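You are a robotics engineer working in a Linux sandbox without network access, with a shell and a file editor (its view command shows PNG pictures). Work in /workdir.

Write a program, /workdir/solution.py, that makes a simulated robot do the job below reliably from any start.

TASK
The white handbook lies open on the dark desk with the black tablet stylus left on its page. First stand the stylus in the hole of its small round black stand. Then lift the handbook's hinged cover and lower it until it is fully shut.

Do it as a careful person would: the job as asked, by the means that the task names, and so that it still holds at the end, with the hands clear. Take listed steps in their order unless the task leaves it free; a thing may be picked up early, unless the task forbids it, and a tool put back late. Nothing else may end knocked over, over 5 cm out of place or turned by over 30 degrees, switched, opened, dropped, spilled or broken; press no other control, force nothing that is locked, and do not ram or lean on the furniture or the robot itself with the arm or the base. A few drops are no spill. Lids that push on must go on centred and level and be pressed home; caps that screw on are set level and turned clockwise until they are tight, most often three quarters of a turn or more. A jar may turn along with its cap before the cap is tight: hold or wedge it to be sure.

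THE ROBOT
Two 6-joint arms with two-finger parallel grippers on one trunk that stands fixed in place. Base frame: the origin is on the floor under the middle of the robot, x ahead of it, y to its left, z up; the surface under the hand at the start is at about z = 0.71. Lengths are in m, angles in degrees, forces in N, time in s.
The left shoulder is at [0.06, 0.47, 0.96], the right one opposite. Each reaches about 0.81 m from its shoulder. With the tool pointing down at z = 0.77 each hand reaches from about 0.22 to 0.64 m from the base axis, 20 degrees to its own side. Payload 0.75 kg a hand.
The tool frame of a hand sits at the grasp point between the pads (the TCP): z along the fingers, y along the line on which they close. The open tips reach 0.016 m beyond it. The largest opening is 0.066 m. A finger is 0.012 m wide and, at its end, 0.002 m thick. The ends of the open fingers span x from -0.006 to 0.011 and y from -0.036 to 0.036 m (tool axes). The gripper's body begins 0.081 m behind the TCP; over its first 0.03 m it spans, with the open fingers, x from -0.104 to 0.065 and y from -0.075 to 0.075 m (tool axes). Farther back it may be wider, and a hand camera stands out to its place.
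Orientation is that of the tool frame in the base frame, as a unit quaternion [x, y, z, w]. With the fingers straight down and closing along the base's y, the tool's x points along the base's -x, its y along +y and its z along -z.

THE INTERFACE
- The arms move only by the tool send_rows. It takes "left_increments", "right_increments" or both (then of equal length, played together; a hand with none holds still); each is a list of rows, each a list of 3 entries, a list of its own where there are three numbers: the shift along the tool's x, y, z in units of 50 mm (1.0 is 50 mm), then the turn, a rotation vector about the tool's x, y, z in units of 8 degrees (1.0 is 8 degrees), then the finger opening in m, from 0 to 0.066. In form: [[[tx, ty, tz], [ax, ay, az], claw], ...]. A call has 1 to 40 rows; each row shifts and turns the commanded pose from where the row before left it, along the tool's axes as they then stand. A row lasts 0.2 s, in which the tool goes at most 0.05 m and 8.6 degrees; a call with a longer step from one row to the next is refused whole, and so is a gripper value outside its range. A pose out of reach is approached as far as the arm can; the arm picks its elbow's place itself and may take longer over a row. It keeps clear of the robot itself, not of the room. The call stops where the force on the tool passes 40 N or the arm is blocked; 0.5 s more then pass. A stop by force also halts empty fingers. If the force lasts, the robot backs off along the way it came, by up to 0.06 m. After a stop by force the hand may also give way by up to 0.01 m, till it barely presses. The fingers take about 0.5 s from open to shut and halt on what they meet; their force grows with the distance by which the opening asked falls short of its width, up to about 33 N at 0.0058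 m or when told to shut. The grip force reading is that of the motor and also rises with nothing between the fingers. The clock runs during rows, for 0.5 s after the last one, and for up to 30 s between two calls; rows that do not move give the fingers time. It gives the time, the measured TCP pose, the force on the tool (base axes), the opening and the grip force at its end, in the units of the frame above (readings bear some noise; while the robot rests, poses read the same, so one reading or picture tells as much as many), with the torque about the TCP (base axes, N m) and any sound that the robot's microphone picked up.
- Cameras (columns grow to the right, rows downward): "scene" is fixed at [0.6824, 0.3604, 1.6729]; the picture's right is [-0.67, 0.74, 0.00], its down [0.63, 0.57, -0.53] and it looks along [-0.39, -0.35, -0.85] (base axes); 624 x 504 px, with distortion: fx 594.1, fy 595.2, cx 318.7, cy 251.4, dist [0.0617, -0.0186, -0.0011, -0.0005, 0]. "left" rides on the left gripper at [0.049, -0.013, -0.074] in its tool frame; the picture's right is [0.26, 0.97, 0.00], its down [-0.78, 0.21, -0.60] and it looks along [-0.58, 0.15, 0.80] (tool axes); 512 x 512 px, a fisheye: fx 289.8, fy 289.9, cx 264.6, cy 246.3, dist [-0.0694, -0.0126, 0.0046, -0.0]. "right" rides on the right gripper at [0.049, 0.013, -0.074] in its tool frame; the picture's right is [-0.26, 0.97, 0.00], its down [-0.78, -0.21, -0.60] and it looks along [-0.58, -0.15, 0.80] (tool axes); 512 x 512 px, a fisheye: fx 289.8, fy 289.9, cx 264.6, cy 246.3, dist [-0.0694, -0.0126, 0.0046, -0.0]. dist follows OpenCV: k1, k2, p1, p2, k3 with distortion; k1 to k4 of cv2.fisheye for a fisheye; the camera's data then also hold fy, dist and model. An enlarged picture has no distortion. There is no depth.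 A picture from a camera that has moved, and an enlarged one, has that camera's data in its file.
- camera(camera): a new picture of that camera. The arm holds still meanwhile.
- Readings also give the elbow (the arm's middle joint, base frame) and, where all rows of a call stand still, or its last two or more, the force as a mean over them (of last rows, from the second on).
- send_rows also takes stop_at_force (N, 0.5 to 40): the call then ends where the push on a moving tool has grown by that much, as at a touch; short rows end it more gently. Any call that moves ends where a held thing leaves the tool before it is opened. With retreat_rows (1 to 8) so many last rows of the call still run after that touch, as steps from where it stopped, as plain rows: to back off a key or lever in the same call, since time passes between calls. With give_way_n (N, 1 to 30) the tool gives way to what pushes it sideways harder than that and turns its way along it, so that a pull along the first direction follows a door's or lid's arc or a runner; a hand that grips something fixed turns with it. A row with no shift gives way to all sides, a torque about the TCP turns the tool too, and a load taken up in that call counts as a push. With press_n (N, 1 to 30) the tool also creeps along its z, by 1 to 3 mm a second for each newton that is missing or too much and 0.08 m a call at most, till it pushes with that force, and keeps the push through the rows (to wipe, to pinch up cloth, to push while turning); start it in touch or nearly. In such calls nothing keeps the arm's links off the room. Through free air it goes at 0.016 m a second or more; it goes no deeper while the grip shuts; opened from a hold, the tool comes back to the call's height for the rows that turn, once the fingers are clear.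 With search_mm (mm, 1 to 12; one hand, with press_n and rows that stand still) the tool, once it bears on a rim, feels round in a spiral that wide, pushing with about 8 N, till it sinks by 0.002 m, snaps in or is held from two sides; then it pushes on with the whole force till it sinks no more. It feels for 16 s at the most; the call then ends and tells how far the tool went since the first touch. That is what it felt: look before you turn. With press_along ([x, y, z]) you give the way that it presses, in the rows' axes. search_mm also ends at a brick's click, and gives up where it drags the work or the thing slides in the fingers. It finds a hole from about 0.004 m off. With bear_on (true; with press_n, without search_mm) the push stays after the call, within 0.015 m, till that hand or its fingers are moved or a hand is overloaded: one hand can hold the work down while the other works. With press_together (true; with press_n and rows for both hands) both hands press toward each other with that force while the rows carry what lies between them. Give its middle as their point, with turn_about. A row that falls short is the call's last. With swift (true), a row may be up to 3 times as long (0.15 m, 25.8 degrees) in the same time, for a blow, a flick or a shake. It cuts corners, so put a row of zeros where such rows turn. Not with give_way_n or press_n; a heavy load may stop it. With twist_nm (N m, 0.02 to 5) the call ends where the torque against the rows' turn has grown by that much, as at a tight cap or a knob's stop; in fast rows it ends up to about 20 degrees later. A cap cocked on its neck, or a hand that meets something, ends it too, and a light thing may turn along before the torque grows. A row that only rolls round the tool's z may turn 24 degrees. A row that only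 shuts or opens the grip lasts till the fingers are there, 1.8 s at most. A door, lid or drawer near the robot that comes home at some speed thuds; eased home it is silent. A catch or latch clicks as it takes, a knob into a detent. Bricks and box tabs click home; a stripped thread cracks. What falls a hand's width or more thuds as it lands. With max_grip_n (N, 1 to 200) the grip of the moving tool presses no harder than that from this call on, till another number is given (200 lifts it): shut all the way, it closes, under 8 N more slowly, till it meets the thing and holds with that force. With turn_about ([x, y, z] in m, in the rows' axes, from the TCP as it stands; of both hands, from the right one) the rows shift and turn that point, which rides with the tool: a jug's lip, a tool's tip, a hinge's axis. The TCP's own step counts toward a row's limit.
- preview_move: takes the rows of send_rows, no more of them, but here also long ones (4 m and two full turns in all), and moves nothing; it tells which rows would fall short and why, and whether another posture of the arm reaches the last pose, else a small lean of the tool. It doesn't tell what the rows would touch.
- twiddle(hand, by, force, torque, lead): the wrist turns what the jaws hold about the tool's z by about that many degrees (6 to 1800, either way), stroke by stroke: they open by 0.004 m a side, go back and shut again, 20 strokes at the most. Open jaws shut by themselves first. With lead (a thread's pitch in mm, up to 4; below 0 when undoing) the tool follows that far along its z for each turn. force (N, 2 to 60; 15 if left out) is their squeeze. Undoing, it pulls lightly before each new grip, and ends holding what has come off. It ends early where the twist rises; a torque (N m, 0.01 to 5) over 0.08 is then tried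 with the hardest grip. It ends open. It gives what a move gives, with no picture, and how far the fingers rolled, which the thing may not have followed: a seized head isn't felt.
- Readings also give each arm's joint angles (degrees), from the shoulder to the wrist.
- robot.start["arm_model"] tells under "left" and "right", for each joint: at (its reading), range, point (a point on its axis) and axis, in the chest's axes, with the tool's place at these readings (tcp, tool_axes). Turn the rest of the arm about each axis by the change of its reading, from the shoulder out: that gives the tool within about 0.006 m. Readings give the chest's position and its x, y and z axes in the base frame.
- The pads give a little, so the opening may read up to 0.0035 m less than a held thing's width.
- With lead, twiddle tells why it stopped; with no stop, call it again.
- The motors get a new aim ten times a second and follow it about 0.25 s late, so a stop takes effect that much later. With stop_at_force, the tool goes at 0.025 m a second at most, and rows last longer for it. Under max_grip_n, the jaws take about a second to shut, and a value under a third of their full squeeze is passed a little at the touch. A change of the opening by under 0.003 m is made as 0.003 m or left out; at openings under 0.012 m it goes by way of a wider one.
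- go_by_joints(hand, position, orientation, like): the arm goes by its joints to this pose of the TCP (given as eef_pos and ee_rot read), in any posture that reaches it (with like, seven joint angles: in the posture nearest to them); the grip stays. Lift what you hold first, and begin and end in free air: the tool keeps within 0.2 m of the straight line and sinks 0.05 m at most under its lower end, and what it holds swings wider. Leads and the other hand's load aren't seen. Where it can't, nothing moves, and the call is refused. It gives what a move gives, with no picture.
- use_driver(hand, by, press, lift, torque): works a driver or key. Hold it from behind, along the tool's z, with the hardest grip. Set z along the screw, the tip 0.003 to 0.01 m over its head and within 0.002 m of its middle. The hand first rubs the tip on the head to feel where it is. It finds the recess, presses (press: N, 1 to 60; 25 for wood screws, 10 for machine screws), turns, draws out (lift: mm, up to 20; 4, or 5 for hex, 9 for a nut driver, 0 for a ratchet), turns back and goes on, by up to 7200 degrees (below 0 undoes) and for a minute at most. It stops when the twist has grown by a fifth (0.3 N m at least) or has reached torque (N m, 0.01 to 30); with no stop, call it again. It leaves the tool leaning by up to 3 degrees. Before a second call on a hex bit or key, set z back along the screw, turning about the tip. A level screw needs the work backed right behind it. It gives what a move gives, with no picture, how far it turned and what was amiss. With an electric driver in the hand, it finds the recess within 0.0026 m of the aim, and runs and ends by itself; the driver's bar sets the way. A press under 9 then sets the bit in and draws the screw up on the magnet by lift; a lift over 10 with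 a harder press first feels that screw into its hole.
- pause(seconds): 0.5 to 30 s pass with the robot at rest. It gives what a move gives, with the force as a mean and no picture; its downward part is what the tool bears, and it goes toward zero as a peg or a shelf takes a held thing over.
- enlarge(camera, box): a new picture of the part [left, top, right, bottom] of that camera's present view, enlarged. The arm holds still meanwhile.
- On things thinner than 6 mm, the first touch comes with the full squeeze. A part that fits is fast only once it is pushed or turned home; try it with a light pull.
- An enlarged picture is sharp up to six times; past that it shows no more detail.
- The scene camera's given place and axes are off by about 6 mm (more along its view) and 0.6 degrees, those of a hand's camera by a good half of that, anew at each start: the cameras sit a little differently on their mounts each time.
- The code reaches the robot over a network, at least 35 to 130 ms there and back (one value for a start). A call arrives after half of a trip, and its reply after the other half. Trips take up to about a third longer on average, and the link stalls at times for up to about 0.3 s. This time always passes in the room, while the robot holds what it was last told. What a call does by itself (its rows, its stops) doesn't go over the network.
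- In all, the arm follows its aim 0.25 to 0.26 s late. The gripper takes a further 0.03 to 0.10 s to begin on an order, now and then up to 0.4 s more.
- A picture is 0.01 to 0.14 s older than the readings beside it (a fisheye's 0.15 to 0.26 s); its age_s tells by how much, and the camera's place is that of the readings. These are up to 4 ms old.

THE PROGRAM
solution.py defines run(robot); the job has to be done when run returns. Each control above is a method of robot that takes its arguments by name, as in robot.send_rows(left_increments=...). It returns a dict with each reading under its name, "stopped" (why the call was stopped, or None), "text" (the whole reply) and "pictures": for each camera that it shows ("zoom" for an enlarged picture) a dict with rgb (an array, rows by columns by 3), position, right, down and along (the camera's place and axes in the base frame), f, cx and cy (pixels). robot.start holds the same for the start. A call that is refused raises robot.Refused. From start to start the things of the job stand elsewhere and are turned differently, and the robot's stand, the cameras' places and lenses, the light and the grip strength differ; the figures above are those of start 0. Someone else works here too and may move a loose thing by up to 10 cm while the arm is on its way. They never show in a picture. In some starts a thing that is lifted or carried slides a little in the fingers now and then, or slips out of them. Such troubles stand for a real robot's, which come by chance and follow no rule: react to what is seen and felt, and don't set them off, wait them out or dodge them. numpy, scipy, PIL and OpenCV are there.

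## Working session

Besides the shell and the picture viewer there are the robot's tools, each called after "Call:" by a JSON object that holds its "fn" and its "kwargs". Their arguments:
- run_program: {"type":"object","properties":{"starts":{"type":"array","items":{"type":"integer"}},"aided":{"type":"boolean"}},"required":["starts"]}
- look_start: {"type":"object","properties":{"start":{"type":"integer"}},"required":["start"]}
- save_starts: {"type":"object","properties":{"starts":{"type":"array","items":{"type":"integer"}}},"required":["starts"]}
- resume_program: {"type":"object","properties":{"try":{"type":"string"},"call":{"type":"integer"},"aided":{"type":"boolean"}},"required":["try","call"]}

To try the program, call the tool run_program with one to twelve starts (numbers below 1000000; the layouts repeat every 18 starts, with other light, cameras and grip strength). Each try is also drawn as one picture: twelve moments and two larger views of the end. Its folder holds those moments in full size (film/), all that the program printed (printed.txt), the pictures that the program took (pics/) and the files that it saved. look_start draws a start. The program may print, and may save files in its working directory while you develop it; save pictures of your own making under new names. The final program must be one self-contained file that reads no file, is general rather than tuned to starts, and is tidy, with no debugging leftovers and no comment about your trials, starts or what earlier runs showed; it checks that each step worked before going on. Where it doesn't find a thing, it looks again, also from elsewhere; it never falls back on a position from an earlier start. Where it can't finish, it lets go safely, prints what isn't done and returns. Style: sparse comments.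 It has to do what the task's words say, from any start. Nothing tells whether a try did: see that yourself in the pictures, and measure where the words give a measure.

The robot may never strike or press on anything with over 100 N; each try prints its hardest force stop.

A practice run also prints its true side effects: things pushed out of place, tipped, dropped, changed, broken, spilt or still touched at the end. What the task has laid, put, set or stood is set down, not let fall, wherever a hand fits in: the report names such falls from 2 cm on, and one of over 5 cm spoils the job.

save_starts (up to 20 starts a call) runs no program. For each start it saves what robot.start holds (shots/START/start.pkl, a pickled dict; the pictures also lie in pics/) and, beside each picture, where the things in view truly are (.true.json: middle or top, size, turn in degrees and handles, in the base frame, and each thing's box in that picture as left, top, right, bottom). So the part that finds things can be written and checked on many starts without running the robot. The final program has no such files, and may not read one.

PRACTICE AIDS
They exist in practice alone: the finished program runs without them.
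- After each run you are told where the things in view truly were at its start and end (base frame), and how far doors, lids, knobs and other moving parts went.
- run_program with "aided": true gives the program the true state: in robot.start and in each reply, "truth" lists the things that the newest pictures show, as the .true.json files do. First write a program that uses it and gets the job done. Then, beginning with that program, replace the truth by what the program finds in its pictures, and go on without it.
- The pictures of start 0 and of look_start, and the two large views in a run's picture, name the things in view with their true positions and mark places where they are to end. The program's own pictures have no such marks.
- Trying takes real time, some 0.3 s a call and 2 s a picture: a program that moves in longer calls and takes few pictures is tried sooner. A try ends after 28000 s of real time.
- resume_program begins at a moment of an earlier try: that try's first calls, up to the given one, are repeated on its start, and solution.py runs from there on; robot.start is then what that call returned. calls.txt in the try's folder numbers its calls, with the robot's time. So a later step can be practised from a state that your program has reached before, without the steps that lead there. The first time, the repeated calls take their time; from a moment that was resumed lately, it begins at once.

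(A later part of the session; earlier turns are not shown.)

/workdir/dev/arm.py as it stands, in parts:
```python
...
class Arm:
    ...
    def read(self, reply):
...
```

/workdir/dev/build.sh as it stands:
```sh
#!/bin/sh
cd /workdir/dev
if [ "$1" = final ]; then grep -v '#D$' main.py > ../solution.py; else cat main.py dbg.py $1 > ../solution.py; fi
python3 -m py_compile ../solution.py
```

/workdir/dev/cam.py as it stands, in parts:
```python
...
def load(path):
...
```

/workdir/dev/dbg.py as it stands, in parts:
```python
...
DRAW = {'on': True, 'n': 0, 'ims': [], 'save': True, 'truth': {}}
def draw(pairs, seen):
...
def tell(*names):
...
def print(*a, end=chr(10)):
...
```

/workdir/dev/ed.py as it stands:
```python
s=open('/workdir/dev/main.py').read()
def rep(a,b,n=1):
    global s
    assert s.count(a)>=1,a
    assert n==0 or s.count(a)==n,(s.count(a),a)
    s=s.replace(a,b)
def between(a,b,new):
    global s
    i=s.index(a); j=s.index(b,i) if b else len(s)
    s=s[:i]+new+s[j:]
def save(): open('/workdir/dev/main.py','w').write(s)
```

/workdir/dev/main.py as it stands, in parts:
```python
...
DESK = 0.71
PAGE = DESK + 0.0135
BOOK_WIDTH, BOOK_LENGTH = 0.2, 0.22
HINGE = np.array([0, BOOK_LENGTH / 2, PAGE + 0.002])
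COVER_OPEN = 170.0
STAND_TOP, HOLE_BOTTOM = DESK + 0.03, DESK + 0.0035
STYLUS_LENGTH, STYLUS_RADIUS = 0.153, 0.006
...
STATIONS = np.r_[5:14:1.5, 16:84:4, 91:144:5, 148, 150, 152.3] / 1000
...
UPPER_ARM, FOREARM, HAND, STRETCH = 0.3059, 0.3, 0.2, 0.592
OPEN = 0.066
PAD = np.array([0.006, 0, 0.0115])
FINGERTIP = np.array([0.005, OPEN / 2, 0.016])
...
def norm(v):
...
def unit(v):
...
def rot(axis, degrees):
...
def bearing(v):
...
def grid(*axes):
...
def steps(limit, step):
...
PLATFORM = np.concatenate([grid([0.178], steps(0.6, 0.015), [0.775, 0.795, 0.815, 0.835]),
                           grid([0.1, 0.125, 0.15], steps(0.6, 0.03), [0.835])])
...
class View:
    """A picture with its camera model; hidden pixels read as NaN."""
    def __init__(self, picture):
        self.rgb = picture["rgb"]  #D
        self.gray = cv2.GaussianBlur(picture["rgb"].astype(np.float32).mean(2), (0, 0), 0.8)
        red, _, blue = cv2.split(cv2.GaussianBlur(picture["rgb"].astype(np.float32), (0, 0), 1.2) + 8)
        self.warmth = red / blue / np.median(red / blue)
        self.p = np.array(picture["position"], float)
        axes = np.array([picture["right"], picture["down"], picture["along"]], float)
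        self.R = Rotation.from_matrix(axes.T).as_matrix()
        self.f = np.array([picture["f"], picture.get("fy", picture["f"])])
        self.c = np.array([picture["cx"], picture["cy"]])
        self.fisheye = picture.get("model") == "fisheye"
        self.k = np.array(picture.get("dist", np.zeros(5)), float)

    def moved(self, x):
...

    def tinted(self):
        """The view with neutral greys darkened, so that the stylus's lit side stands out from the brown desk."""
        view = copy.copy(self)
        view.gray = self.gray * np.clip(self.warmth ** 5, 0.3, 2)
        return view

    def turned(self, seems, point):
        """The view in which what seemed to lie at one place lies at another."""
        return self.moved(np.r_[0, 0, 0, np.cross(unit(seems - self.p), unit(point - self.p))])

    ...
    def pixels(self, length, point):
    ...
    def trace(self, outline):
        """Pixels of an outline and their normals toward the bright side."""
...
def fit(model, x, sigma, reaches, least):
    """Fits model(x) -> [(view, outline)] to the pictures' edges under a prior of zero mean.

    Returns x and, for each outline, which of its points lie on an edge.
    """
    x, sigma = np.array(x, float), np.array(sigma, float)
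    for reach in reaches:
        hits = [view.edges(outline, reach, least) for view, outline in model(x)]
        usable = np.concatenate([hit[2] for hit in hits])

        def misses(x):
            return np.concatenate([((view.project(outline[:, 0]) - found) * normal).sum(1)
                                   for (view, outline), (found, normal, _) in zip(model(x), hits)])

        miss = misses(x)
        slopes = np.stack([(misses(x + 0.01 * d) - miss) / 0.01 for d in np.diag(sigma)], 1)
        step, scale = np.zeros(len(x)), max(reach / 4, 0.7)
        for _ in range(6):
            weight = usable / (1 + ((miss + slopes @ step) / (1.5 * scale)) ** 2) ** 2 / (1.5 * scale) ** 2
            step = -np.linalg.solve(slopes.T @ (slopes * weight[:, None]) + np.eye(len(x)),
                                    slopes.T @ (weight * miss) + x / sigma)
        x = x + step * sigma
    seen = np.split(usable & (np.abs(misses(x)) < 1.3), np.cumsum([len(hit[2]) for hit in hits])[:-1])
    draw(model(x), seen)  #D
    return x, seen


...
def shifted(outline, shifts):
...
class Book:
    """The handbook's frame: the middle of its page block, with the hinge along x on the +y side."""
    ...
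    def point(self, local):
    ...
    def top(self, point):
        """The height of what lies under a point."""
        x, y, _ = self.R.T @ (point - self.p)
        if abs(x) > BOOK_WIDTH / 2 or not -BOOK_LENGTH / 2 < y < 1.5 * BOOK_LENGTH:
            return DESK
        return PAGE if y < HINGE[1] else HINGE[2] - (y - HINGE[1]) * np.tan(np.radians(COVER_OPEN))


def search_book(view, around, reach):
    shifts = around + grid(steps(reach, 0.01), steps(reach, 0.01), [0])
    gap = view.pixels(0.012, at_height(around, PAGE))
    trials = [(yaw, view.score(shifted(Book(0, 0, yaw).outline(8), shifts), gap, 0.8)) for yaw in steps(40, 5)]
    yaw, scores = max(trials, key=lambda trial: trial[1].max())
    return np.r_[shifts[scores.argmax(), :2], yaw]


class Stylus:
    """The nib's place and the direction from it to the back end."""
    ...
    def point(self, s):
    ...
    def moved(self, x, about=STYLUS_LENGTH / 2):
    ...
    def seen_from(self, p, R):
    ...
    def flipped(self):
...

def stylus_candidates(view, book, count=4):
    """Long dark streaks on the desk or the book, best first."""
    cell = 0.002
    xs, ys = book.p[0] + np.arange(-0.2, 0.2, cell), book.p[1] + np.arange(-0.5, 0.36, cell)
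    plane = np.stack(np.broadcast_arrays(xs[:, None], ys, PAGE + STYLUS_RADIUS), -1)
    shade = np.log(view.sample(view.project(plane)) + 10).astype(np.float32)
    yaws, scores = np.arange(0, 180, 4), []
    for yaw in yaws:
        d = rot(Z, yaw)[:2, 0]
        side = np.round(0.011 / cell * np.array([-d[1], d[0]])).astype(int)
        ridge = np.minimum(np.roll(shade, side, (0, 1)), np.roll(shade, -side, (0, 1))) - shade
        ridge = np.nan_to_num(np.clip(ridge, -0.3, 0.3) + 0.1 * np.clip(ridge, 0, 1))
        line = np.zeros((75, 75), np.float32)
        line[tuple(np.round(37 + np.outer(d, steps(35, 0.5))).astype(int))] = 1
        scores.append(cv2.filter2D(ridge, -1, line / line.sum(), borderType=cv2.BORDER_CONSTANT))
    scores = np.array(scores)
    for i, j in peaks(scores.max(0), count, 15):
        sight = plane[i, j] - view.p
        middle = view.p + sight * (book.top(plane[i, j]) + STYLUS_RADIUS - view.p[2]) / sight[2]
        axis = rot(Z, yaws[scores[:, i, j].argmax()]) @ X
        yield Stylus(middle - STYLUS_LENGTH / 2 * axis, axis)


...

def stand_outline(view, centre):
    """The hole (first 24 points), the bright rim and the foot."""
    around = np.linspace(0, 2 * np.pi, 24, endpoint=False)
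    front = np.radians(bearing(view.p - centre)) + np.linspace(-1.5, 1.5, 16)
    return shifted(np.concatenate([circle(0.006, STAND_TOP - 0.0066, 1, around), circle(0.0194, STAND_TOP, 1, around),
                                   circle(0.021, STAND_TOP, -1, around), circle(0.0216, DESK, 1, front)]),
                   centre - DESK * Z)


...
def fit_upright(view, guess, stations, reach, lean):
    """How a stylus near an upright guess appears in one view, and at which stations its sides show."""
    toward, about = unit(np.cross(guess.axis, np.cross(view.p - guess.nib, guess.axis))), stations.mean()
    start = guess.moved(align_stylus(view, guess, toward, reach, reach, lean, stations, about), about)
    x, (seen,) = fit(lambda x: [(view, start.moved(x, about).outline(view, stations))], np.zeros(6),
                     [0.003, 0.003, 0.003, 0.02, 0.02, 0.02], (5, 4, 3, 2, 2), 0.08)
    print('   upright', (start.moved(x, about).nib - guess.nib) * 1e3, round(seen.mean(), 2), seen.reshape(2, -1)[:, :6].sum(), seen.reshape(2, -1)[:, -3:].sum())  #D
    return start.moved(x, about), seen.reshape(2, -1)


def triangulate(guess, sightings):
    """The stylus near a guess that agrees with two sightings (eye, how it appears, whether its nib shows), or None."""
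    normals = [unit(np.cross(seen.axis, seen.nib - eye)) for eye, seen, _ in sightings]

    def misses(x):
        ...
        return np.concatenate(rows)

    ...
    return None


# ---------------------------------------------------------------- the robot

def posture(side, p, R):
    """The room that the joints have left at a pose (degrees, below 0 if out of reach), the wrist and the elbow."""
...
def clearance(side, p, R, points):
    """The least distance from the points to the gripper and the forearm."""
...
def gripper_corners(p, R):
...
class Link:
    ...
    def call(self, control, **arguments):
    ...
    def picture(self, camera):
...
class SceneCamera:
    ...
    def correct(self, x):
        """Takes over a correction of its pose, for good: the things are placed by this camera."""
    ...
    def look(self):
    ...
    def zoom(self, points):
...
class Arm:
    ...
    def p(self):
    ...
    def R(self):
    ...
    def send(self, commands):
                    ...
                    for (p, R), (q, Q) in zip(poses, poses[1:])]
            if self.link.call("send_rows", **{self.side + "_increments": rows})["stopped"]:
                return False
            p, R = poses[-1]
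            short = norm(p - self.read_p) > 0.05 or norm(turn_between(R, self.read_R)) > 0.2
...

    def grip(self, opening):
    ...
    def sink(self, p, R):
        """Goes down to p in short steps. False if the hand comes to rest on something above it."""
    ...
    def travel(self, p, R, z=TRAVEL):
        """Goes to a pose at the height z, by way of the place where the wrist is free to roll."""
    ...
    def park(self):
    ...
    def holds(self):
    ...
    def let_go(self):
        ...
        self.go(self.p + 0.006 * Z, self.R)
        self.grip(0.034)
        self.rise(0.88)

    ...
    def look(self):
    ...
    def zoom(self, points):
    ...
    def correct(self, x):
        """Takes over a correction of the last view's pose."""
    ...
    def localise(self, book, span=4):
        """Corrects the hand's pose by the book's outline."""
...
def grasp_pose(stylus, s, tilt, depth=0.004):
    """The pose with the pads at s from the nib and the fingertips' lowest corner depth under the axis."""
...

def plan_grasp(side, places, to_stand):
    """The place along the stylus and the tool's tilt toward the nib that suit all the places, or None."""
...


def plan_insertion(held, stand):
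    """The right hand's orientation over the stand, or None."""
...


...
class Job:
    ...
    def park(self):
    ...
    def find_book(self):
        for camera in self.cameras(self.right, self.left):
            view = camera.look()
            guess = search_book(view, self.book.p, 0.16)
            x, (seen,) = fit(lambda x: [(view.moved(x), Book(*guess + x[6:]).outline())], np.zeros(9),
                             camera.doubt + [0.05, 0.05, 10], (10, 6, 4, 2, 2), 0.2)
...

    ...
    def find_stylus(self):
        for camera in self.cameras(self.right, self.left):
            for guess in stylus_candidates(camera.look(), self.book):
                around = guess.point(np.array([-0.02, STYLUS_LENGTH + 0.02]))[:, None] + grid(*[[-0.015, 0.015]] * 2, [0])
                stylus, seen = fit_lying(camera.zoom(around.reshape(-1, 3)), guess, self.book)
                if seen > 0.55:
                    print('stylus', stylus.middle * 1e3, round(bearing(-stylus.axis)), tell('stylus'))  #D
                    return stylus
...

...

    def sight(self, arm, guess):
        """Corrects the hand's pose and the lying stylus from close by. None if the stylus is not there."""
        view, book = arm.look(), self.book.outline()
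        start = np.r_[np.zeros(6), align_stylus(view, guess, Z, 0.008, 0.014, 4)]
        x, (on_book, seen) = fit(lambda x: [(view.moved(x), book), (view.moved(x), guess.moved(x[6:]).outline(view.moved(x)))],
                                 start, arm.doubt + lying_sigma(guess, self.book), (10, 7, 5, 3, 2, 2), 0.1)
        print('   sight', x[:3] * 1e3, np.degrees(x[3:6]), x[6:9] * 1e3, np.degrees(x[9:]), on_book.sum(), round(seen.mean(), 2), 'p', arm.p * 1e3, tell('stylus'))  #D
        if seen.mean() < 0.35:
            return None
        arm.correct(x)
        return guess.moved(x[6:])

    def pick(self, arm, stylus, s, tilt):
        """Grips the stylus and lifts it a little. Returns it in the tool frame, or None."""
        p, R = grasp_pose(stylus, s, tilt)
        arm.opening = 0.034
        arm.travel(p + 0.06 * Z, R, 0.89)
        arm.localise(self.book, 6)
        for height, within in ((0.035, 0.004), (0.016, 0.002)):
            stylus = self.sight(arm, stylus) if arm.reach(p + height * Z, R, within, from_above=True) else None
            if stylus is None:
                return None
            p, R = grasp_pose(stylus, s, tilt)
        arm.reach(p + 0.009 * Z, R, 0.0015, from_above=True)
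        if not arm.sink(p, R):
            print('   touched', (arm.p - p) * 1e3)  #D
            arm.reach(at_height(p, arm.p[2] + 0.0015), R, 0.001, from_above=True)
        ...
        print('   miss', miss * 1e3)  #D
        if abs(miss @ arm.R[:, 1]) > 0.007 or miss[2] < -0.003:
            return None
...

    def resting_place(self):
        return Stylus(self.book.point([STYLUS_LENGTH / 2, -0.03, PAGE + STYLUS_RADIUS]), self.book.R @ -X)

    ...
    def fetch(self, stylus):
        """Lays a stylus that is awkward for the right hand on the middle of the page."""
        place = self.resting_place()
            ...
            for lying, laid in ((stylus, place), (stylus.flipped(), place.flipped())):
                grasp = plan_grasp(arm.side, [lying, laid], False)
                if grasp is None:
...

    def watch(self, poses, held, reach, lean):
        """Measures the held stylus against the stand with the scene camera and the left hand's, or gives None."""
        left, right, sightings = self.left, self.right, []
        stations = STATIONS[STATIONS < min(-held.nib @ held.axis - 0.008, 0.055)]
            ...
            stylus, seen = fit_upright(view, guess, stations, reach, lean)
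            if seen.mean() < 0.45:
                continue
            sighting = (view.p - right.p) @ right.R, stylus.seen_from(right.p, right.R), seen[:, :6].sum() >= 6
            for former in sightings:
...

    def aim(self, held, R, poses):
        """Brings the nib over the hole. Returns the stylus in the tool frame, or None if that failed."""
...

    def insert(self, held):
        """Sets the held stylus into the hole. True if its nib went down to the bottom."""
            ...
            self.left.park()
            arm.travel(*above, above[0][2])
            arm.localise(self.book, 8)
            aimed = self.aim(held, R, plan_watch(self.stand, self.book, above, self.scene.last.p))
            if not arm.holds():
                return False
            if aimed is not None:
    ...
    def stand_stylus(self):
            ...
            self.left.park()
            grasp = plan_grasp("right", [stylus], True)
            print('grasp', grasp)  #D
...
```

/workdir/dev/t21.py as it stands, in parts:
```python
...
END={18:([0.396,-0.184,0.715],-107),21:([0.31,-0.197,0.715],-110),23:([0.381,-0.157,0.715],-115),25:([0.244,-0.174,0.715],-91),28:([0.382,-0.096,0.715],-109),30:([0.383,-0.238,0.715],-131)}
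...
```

```bash
cd /workdir && cp dev/main.py dev/main_022.py && python3 - <<'E'
exec(open('/workdir/dev/ed.py').read())
# tinted view
rep('''        self.rgb = picture["rgb"]  #D
''','''        self.rgb = picture["rgb"]
''')
rep('''        self.gray = cv2.GaussianBlur(picture["rgb"].astype(np.float32).mean(2), (0, 0), 0.8)
        red, _, blue = cv2.split(cv2.GaussianBlur(picture["rgb"].astype(np.float32), (0, 0), 1.2) + 8)
        self.warmth = red / blue / np.median(red / blue)
''','''        self.gray = cv2.GaussianBlur(self.rgb.astype(np.float32).mean(2), (0, 0), 0.8)
''')
between('    def tinted(self):','    def turned(','''    def tinted(self):
        """The view by colour more than by brightness: the stylus is grey, the desk and the shadows on it brown."""
        view = copy.copy(self)
        red, _, blue = cv2.split(cv2.GaussianBlur(self.rgb.astype(np.float32), (0, 0), 1.3) + 8)
        warmth = red / blue / np.median(red / blue)
        view.gray = 100 * np.minimum(self.gray / np.nanmedian(self.gray), 2) ** 0.25 * np.clip(warmth ** 5, 0.2, 2)
        return view

''')
# resting on the book
rep('''        return PAGE if y < HINGE[1] else HINGE[2] - (y - HINGE[1]) * np.tan(np.radians(COVER_OPEN))
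''','''        return PAGE if y < HINGE[1] else HINGE[2] - (y - HINGE[1]) * np.tan(np.radians(COVER_OPEN))

    def bears(self, stylus):
        return self.top(stylus.middle) > DESK

    def rest(self, ends):
        """The heights of the two ends of a stylus that lies between them."""
        along, slopes = steps(1, 0.04), steps(0.03, 0.0003)
        under = [self.top(ends.mean(0) + t * (ends[1] - ends[0]) / 2) for t in along]
        middles = (under - np.outer(slopes, along)).max(1) + 0.001 * np.abs(slopes)
        return middles.min() + STYLUS_RADIUS + slopes[middles.argmin()] * np.array([-1, 1])
''')
rep("xs, ys = book.p[0] + np.arange(-0.2, 0.2, cell), book.p[1] + np.arange(-0.5, 0.36, cell)",
    "xs, ys = book.p[0] + np.arange(-0.2, 0.2, cell), book.p[1] + np.arange(-0.5, 0.36, cell)")
between('''        sight = plane[i, j] - view.p''','def stand_outline','''        ends = plane[i, j] + np.outer([-0.5, 0.5], STYLUS_LENGTH * rot(Z, yaws[scores[:, i, j].argmax()]) @ X)
        for _ in range(3):
            ends = view.p + (ends - view.p) * ((book.rest(ends) - view.p[2]) / (ends[:, 2] - view.p[2]))[:, None]
        axis = unit(ends[1] - ends[0])
        yield Stylus(ends.mean(0) - STYLUS_LENGTH / 2 * axis, axis)


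def lying_sigma(stylus):
    """How far a stylus on the paper may be from a guess: little in height where it lies level."""
    level = abs(stylus.axis[2]) < 0.02 and stylus.middle[2] < PAGE + STYLUS_RADIUS + 0.002
    return [0.01, 0.01, 0.0004, 0.008, 0.008, 0.1] if level else [0.01, 0.01, 0.005, 0.08, 0.08, 0.1]


def align_stylus(view, guess, normal, limits, cap, stations=STATIONS, about=STYLUS_LENGTH / 2):
    """The best shift and turn of a stylus in a plane, within limits (along, across, degrees), and its score."""
    shifts = grid(steps(limits[0], 0.002), steps(limits[1], 0.001)) @ [guess.axis, unit(np.cross(normal, guess.axis))]
    gap, trials = np.clip(view.pixels(0.0015, guess.middle), 2, 7), []
    for turn in np.radians(steps(limits[2], 1))[:, None] * normal:
        outline = guess.moved(np.r_[0, 0, 0, turn], about).outline(view, stations)
        scores = view.score(shifted(outline, shifts), gap, cap) - 30 * norm(shifts) ** 2 - 3 * norm(turn) ** 2
        trials.append((np.r_[shifts[scores.argmax()], turn], scores.max()))
    return max(trials, key=lambda trial: trial[1])


def fit_lying(view, guess, book):
    """The lying stylus near a guess, whichever way it points, or None."""
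    results = []
    for trial in (guess, guess.flipped()):
        if book.bears(guess):
            trial = trial.moved(align_stylus(view, trial, Z, (0.02, 0.008, 4), 0.8)[0])
            x, (seen,) = fit(lambda x: [(view, trial.moved(x).outline(view))], np.zeros(6),
                             lying_sigma(trial), (6, 4, 3, 2, 2), 0.1)
            results.append((trial.moved(x), seen.mean() / 0.5))
        else:
            x, score = align_stylus(view.tinted(), trial, Z, (0.024, 0.01, 6), 0.15)
            results.append((trial.moved(x), score / 0.82))
            draw([(view, trial.moved(x).outline(view))], [np.ones(99, bool)])  #D
    print('   lying', book.bears(guess), [(r.middle * 1e3, round(bearing(-r.axis)), round(s, 2)) for r, s in results])  #D
    stylus, match = max(results, key=lambda result: result[1])
    return stylus if match > 1 else None


''')
rep("start = guess.moved(align_stylus(view, guess, toward, reach, reach, lean, stations, about), about)",
    "start = guess.moved(align_stylus(view, guess, toward, (reach, reach, lean), 0.4, stations, about)[0], about)")
between('def triangulate(','# ---------------------------------------------------------------- the robot','''def triangulate(guess, sightings, up):
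    """The stylus near a guess that suits the sightings (eye, how it appears, where its sides show).

    Also gives the doubt about its nib's place across the direction up; infinite where the sightings disagree.
    """
    def misses(x):
        stylus, rows = guess.moved(x, 0.01), [x / [0.01, 0.01, 0.01, 0.06, 0.06, 0.06]]
        for eye, seen, shows in sightings:
            across = unit(np.cross(seen.axis, seen.nib - eye))
            along = unit(np.cross(across, seen.nib - eye))
            rows.append([(stylus.point(0.01) - eye) @ across / 0.0005,
                         (stylus.point(0.05) - eye) @ across / 0.0005 * (shows[:, 6:].mean() > 0.6),
                         (stylus.nib - eye) @ along / 0.001 * (shows[:, :6].sum() >= 6)])
        return np.concatenate(rows)

    result = least_squares(misses, np.zeros(6), x_scale=0.01)
    spread = np.linalg.inv(result.jac.T @ result.jac)[:3, :3]
    agree = np.abs(result.fun[6:]).max() < 3 and any(shows[:, :6].sum() >= 6 for *_, shows in sightings)
    print('   triangulate', len(sightings), result.x[:3] * 1e3, np.degrees(result.x[3:]), result.fun[6:], round(1e3 * np.sqrt(np.trace(spread) - up @ spread @ up), 1))  #D
    return guess.moved(result.x, 0.01), np.sqrt(np.trace(spread) - up @ spread @ up) if agree else np.inf


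''')
between('''            if seen.mean() < 0.45:
                continue
            sighting =''','    def aim(self','''            if seen.mean() < 0.45 and (pose is None or seen[:, :6].sum() < 8):
                continue
            sighting = (view.p - right.p) @ right.R, stylus.seen_from(right.p, right.R), seen
            for n in range(1, len(sightings) + 1):
                for former in itertools.combinations(sightings, n):
                    measured, doubt = triangulate(held, [*former, sighting], Z @ right.R)
                    best = min(best, (doubt, measured), key=lambda result: result[0])
            if best[0] < 0.0018:
                poses.insert(0, poses.pop(i - 1))
                break
            sightings.append(sighting)
        return best[1]

''')
rep("left, right, sightings = self.left, self.right, []","left, right, sightings, best = self.left, self.right, [], (0.0032, None)")
# lost stylus
rep('''            if self.link.call("send_rows", **{self.side + "_increments": rows})["stopped"]:
                return False
''','''            stopped = self.link.call("send_rows", **{self.side + "_increments": rows})["stopped"]
            if stopped:
                if "left the tool" in stopped:
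                    self.opening = AJAR
                return False
''')
rep("OPEN = 0.066\n","OPEN, AJAR = 0.066, 0.034\n")
rep("self.grip(0.034)","self.grip(AJAR)")
rep("arm.opening = 0.034","arm.opening = AJAR")
# find_stylus
rep('''                stylus, seen = fit_lying(camera.zoom(around.reshape(-1, 3)), guess, self.book)
                if seen > 0.55:
''','''                stylus = fit_lying(camera.zoom(around.reshape(-1, 3)), guess, self.book)
                if stylus is not None:
''')
between('    def sight(self, arm, guess):','    def pick(self','''    def sight(self, arm, guess):
        """Corrects the hand's pose and the lying stylus from close by. None if the stylus is not there."""
        if not self.book.bears(guess):
            arm.localise(self.book, 2)
            x, score = align_stylus(arm.last.tinted(), guess, Z, (0.008, 0.014, 5), 0.15)
            draw([(arm.last, guess.moved(x).outline(arm.last))], [np.ones(99, bool)])  #D
            print('   desk sight', x[:3] * 1e3, np.degrees(x[3:]), round(score, 2), 'p', arm.p * 1e3, tell('stylus'))  #D
            return guess.moved(x) if score > 0.4 else None
        view, book = arm.look(), self.book.outline()

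        def model(x):
            return [(view.moved(x), book), (view.moved(x), guess.moved(x[6:]).outline(view.moved(x)))]

        fits = [fit(model, np.r_[np.zeros(6), start], arm.doubt + lying_sigma(guess), (10, 7, 5, 3, 2, 2), 0.1)
                for start in (align_stylus(view, guess, Z, (0.008, 0.014, 4), 0.8)[0], np.zeros(6))]
        x, (_, seen) = max(fits, key=lambda result: result[1][1].mean())
        print('   sight', x[:3] * 1e3, np.degrees(x[3:6]), x[6:9] * 1e3, np.degrees(x[9:]), [round(f[1][1].mean(), 2) for f in fits], 'p', arm.p * 1e3, tell('stylus'))  #D
        if seen.mean() < 0.35:
            return None
        arm.correct(x)
        return guess.moved(x[6:])

''')
rep('''        if not arm.sink(p, R):
            print''','''        # On the dark desk the height is less certain, so the fingers go down until they touch.
        if not arm.sink(p if self.book.bears(stylus) else p - 0.01 * Z, R):
            print''')
rep("if abs(miss @ arm.R[:, 1]) > 0.007 or miss[2] < -0.003:","if abs(miss @ arm.R[:, 1]) > 0.007 or miss[2] < -0.003 and self.book.bears(stylus):")
# obstacles for the grasp
between('def plan_grasp(','def plan_insertion','''def plan_grasp(side, places, obstacles, to_stand):
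    """The place along the stylus and the tool's tilt toward the nib that suit all the places, or None."""
    fingers, options = grid([0.005], [-0.02, 0.02], [0.012, -0.005, -0.02, -0.04]), []
    for s, tilt in grid(np.arange(0.045 if to_stand else 0.035, 0.116, 0.01), np.arange(0, 41, 5)):
        poses = [grasp_pose(stylus, s, tilt) for stylus in places]
        # How high the gripper would pass over the desk with the stylus in its stand.
        height = HOLE_BOTTOM - DESK + ((gripper_corners(*poses[0]) - places[0].nib) @ places[0].axis).min()
        if to_stand and height < 0.025:
            continue
        room = min(posture(side, p + z * Z, R)[0] for p, R in poses for z in (0, 0.06))
        gap = min(clearance(side, p + z * Z, R, PLATFORM) for p, R in poses for z in (0, 0.03, 0.06))
        free = norm(((obstacles - poses[0][0]) @ poses[0][1])[:, None] - fingers).min()
        if room > 5 and gap > 0.012:
            options.append((min(room, 14) / 4 + min(gap, 0.028) * 200 + min(free, 0.025) * 250
                            + to_stand * min(height, 0.05) * 80 - 30 * abs(s - 0.075) - abs(tilt - 35) / 40, s, tilt))
    return max(options)[1:] if options else None


''')
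rep('''    def resting_place(self):''','''    def obstacles(self, stylus):
        """Points of the stand, and of the book if the stylus lies beside it."""
        stand = self.stand + grid(steps(0.018, 0.009), steps(0.018, 0.009), [0.01, 0.03])
        page = self.book.p + grid(steps(BOOK_WIDTH / 2, 0.01), steps(BOOK_LENGTH / 2, 0.01), [PAGE]) @ self.book.R.T
        return stand if self.book.bears(stylus) else np.concatenate([stand, page])

    def resting_place(self):''')
rep("grasp = plan_grasp(arm.side, [lying, laid], False)","grasp = plan_grasp(arm.side, [lying, laid], self.obstacles(stylus), False)")
rep('''grasp = plan_grasp("right", [stylus], True)''','''grasp = plan_grasp("right", [stylus], self.obstacles(stylus), True) if self.book.bears(stylus) else None''')
rep('''"""Lays a stylus that is awkward for the right hand on the middle of the page."""''','''"""Lays a stylus that is hard to see, or awkward for the right hand, on the middle of the page."""''')
rep('''        for _ in range(6):
            self.park()''','''        for _ in range(10):
            self.park()''')
rep('''            arm.travel(*above, above[0][2])
            arm.localise(self.book, 8)
''','''            arm.travel(*above, above[0][2])
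            if not arm.holds():
                return False
            arm.localise(self.book, 8)
''')
save()
E
cat > dev/t29.py <<'E'
exec(open('/workdir/dev/t21.py').read().split("if __name__")[0])
import io,contextlib
DRAW['on']=False
for n in END:
    d=f'/workdir/runs/021_start{n}'
    log=open(d+'/log.txt',errors='ignore').read()
    import re
    m=re.findall(r'book \[\s*([-\d.]+)\s+([-\d.]+)\s+([-\d.]+)',log)[-1]; book=Book(float(m[0])/1e3,float(m[1])/1e3,float(m[2]))
    fs=sorted(glob.glob(d+'/pics/*.png')); zs=[i for i,f in enumerate(fs) if 'zoom' in f]
    print(n,END[n])
    for i,f in enumerate(fs):
        if 'scene' in f and i>30 and all(j in zs for j in range(i+1,i+5)):
            v=View(load(f[:-4])); 
            for k,g in enumerate(stylus_candidates(v,book)):
                z=View(load(fs[i+1+k][:-4])); print('  ',k,g.middle*1e3,g.axis.round(2),end=''); fit_lying(z,g,book)
            break
E
python3 dev/t29.py
```

```text
18 ([0.396, -0.184, 0.715], -107)
   0 [ 387.7 -160.2  716. ] [-0.9  0.3  0. ]   lying False [(array([ 387.9, -165.5,  716. ]), -20, 1.18), (array([ 377.8, -164. ,  716. ]), 160, 1.06)]
   1 [ 355.3 -148.   716. ] [-0.9  0.3  0. ]   lying False [(array([ 371.7, -161.4,  716. ]), -21, 0.95), (array([ 375.5, -162.8,  716. ]), 159, 0.86)]
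   2 [494.  169.1 737.7] [-0.   1.   0.2]   lying False [(array([493.9, 177. , 739. ]), -88, 0.29), (array([485.4, 145.3, 733.8]), 88, 0.29)]
   3 [495.1 134.3 731.8] [-0.   1.   0.2]   lying False [(array([499.1, 114.6, 728.2]), -95, 0.33), (array([498.1, 144.1, 733.7]), 95, 0.3)]
21 ([0.31, -0.197, 0.715], -110)
   0 [ 305.9 -194.5  716. ] [-0.9  0.3  0. ]   lying False [(array([ 302.6, -197.6,  716. ]), -20, 1.22), (array([ 300.4, -197.8,  716. ]), 160, 1.2)]
   1 [436.4 -31.4 716. ] [-0.  1.  0.]   lying False [(array([442.6,  -7.1, 716. ]), -88, 0.5), (array([443. , -19.1, 716. ]), 90, 0.48)]
   2 [436.4  27.8 716. ] [-0.  1.  0.]   lying False [(array([442.1,   8. , 716. ]), -88, 0.5), (array([441.8,  16. , 716. ]), 90, 0.45)]
   3 [442.4 119.4 735. ] [-0.   1.   0.2]   lying False [(array([450.4,  96.2, 730.4]), -93, 0.24), (array([451.3, 100.2, 731.2]), 87, 0.16)]
23 ([0.381, -0.157, 0.715], -115)
   0 [482.3 175.9 716. ] [-0.  1.  0.]   lying False [(array([493.1, 154.2, 716. ]), -92, 0.58), (array([492.1, 152.2, 716. ]), 89, 0.62)]
   1 [482.3 208.4 716. ] [-0.  1.  0.]   lying False [(array([493.1, 186.7, 716. ]), -92, 0.61), (array([493.1, 184.7, 716. ]), 88, 0.54)]
   2 [486.4 143.4 716. ] [-0.  1.  0.]   lying False [(array([492.4, 143.6, 716. ]), -90, 0.64), (array([492.1, 151.6, 716. ]), 89, 0.63)]
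   3 [486.4 110.9 716. ] [-0.  1.  0.]   lying False [(array([492.4, 109.1, 716. ]), -89, 0.64), (array([492.4, 111.1, 716. ]), 90, 0.7)]
25 ([0.244, -0.174, 0.715], -91)
   0 [224.1  97.8 716. ] [0. 1. 0.]   lying False [(array([224.1,  97.8, 716. ]), -92, -0.0), (array([224.1,  97.8, 716. ]), 88, -0.0)]
   1 [226.2 130.3 716. ] [0. 1. 0.]   lying False [(array([231.9, 152.1, 716. ]), -94, 0.59), (array([231. , 154.2, 716. ]), 86, 0.63)]
   2 [ 482.3 -194.9  716. ] [-0.2  1.   0. ]   lying False [(array([ 482.3, -194.9,  716. ]), -80, -0.0), (array([ 482.3, -194.9,  716. ]), 100, -0.0)]
   3 [230.2 181.1 716. ] [0.1 1.  0. ]   lying False [(array([230.5, 165. , 716. ]), -92, 0.42), (array([234.6, 174.6, 716. ]), 86, 0.32)]
28 ([0.382, -0.096, 0.715], -109)
   0 [382.1 -93.  716. ] [-0.9  0.3  0. ]   lying False [(array([ 381.5, -100.2,  716. ]), -19, 1.2), (array([377.8, -98.9, 716. ]), 161, 1.16)]
   1 [445.1 128.7 716. ] [-0.  1.  0.]   lying True [(array([440.6, 123. , 716. ]), -90, 0.59), (array([440.6, 125.4, 716. ]), 89, 0.59)]
   2 [445.1  39.2 716. ] [0. 1. 0.]   lying True [(array([448. ,  19.4, 716. ]), -90, 0.62), (array([448. ,  23.1, 716. ]), 89, 0.59)]
   3 [445.1   6.7 716. ] [0. 1. 0.]   lying True [(array([448.,  14., 716.]), -90, 0.62), (array([448.1,  22.9, 716. ]), 89, 0.54)]
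30 ([0.383, -0.238, 0.715], -131)
   0 [513.6 168.1 716. ] [-0.  1.  0.]   lying False [(array([523.7, 166.4, 716. ]), -92, 0.52), (array([523.4, 146.4, 716. ]), 88, 0.56)]
   1 [ 410.5 -238.4  716. ] [-0.8  0.6  0. ]   lying False [(array([ 408.8, -243.5,  716. ]), -41, 1.22), (array([ 404.2, -239.7,  716. ]), 139, 1.19)]
   2 [515.7 133.7 716. ] [-0.  1.  0.]   lying False [(array([523.8, 130. , 716. ]), -91, 0.65), (array([523.5, 138. , 716. ]), 88, 0.6)]
   3 [511.6 200.4 716. ] [-0.  1.  0.]   lying False [(array([522.4, 176.8, 716. ]), -92, 0.28), (array([522.4, 176.8, 716. ]), 88, 0.33)]
```

```bash
cd /workdir && cat > dev/t30.py <<'E'
exec(open('/workdir/dev/t21.py').read().split("if __name__")[0])
import re
DRAW['on']=False
def ranks(v,book,mid,tol=0.04):
    out=[]
    mix=copy.copy(v); mix.gray=np.sqrt(v.tinted().gray*v.gray)
    for w in (v,v.tinted(),mix):
        r=[k for k,g in enumerate(stylus_candidates(w,book,6)) if norm((g.middle-mid)[:2])<tol]
        out.append(str(r[0]) if r else '-')
    return ''.join(out)
for n in END:
    d=f'/workdir/runs/021_start{n}'
    log=open(d+'/log.txt',errors='ignore').read()
    m=re.findall(r'book \[\s*([-\d.]+)\s+([-\d.]+)\s+([-\d.]+)',log)[-1]; book=Book(float(m[0])/1e3,float(m[1])/1e3,float(m[2]))
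    fs=sorted(glob.glob(d+'/pics/*.png')); zs=[i for i,f in enumerate(fs) if 'zoom' in f]
    row=[]
    for i,f in enumerate(fs):
        if 'zoom' not in f and i>30 and all(j in zs for j in range(i+1,i+5)):
            v=View(load(f[:-4]))
            if v.fisheye:
                yy,xx=np.indices(v.gray.shape); v.gray[np.hypot(xx-v.c[0],yy-v.c[1])>0.96*v.f[0]]=np.nan
            row.append(f[-9:-7]+':'+ranks(v,book,np.array(END[n][0]),0.045))
    print(n,row)
row=[]
for d in sorted(glob.glob('/workdir/runs/022*')):
    log=open(d+'/log.txt',errors='ignore').read()
    m=re.findall(r'book \[\s*([-\d.]+)\s+([-\d.]+)\s+([-\d.]+)',log)[0]; book=Book(float(m[0])/1e3,float(m[1])/1e3,float(m[2]))
    m=re.findall(r'stylus \[\s*([-\d.]+)\s+([-\d.]+)\s+([-\d.]+)',log)[0]
    row.append(ranks(View(load(sorted(glob.glob(d+'/pics/*scene.png'))[4][:-4])),book,np.array(m,float)/1e3,0.02))
print(row)
E
python3 dev/t30.py
```

```text
18 ['sc:000', 'ri:--3', 'ri:-02', '_l:120', '_l:000', '_l:000', 'sc:000']
21 ['sc:000', 'ri:000', 'ri:501', '_l:201', '_l:105', '_l:000', 'sc:000', 'ri:000', 'ri:501', '_l:201', '_l:105', '_l:000', 'sc:000']
23 ['sc:-00', 'ri:200', 'ri:-02', '_l:030', '_l:000', '_l:000', 'sc:-00']
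25 ['sc:-3-', 'sc:-1-', 'ri:000', 'ri:-2-', '_l:-14', '_l:---', '_l:-45', 'sc:-3-']
28 ['sc:004', 'ri:-04', '_l:114', '_l:1--', '_l:001', 'sc:003']
30 ['sc:100', 'ri:000', 'ri:-01', '_l:000', '_l:000', '_l:000', 'sc:100']
['000', '000', '0-0', '030', '000', '000', '0-0', '000', '0-0', '000', '0-0', '0-1']
```

```bash
cd /workdir && python3 - <<'E'
exec(open('/workdir/dev/ed.py').read())
rep("def stylus_candidates(view, book, count=4):","def stylus_candidates(view, book, count=3):")
rep("            for guess in stylus_candidates(camera.look(), self.book):\n","""            view = camera.look()
            for guess in itertools.chain(stylus_candidates(view, self.book), stylus_candidates(view.tinted(), self.book)):
""")
save()
E
sh dev/build.sh r_drop.py
```

```text
(no output)
```

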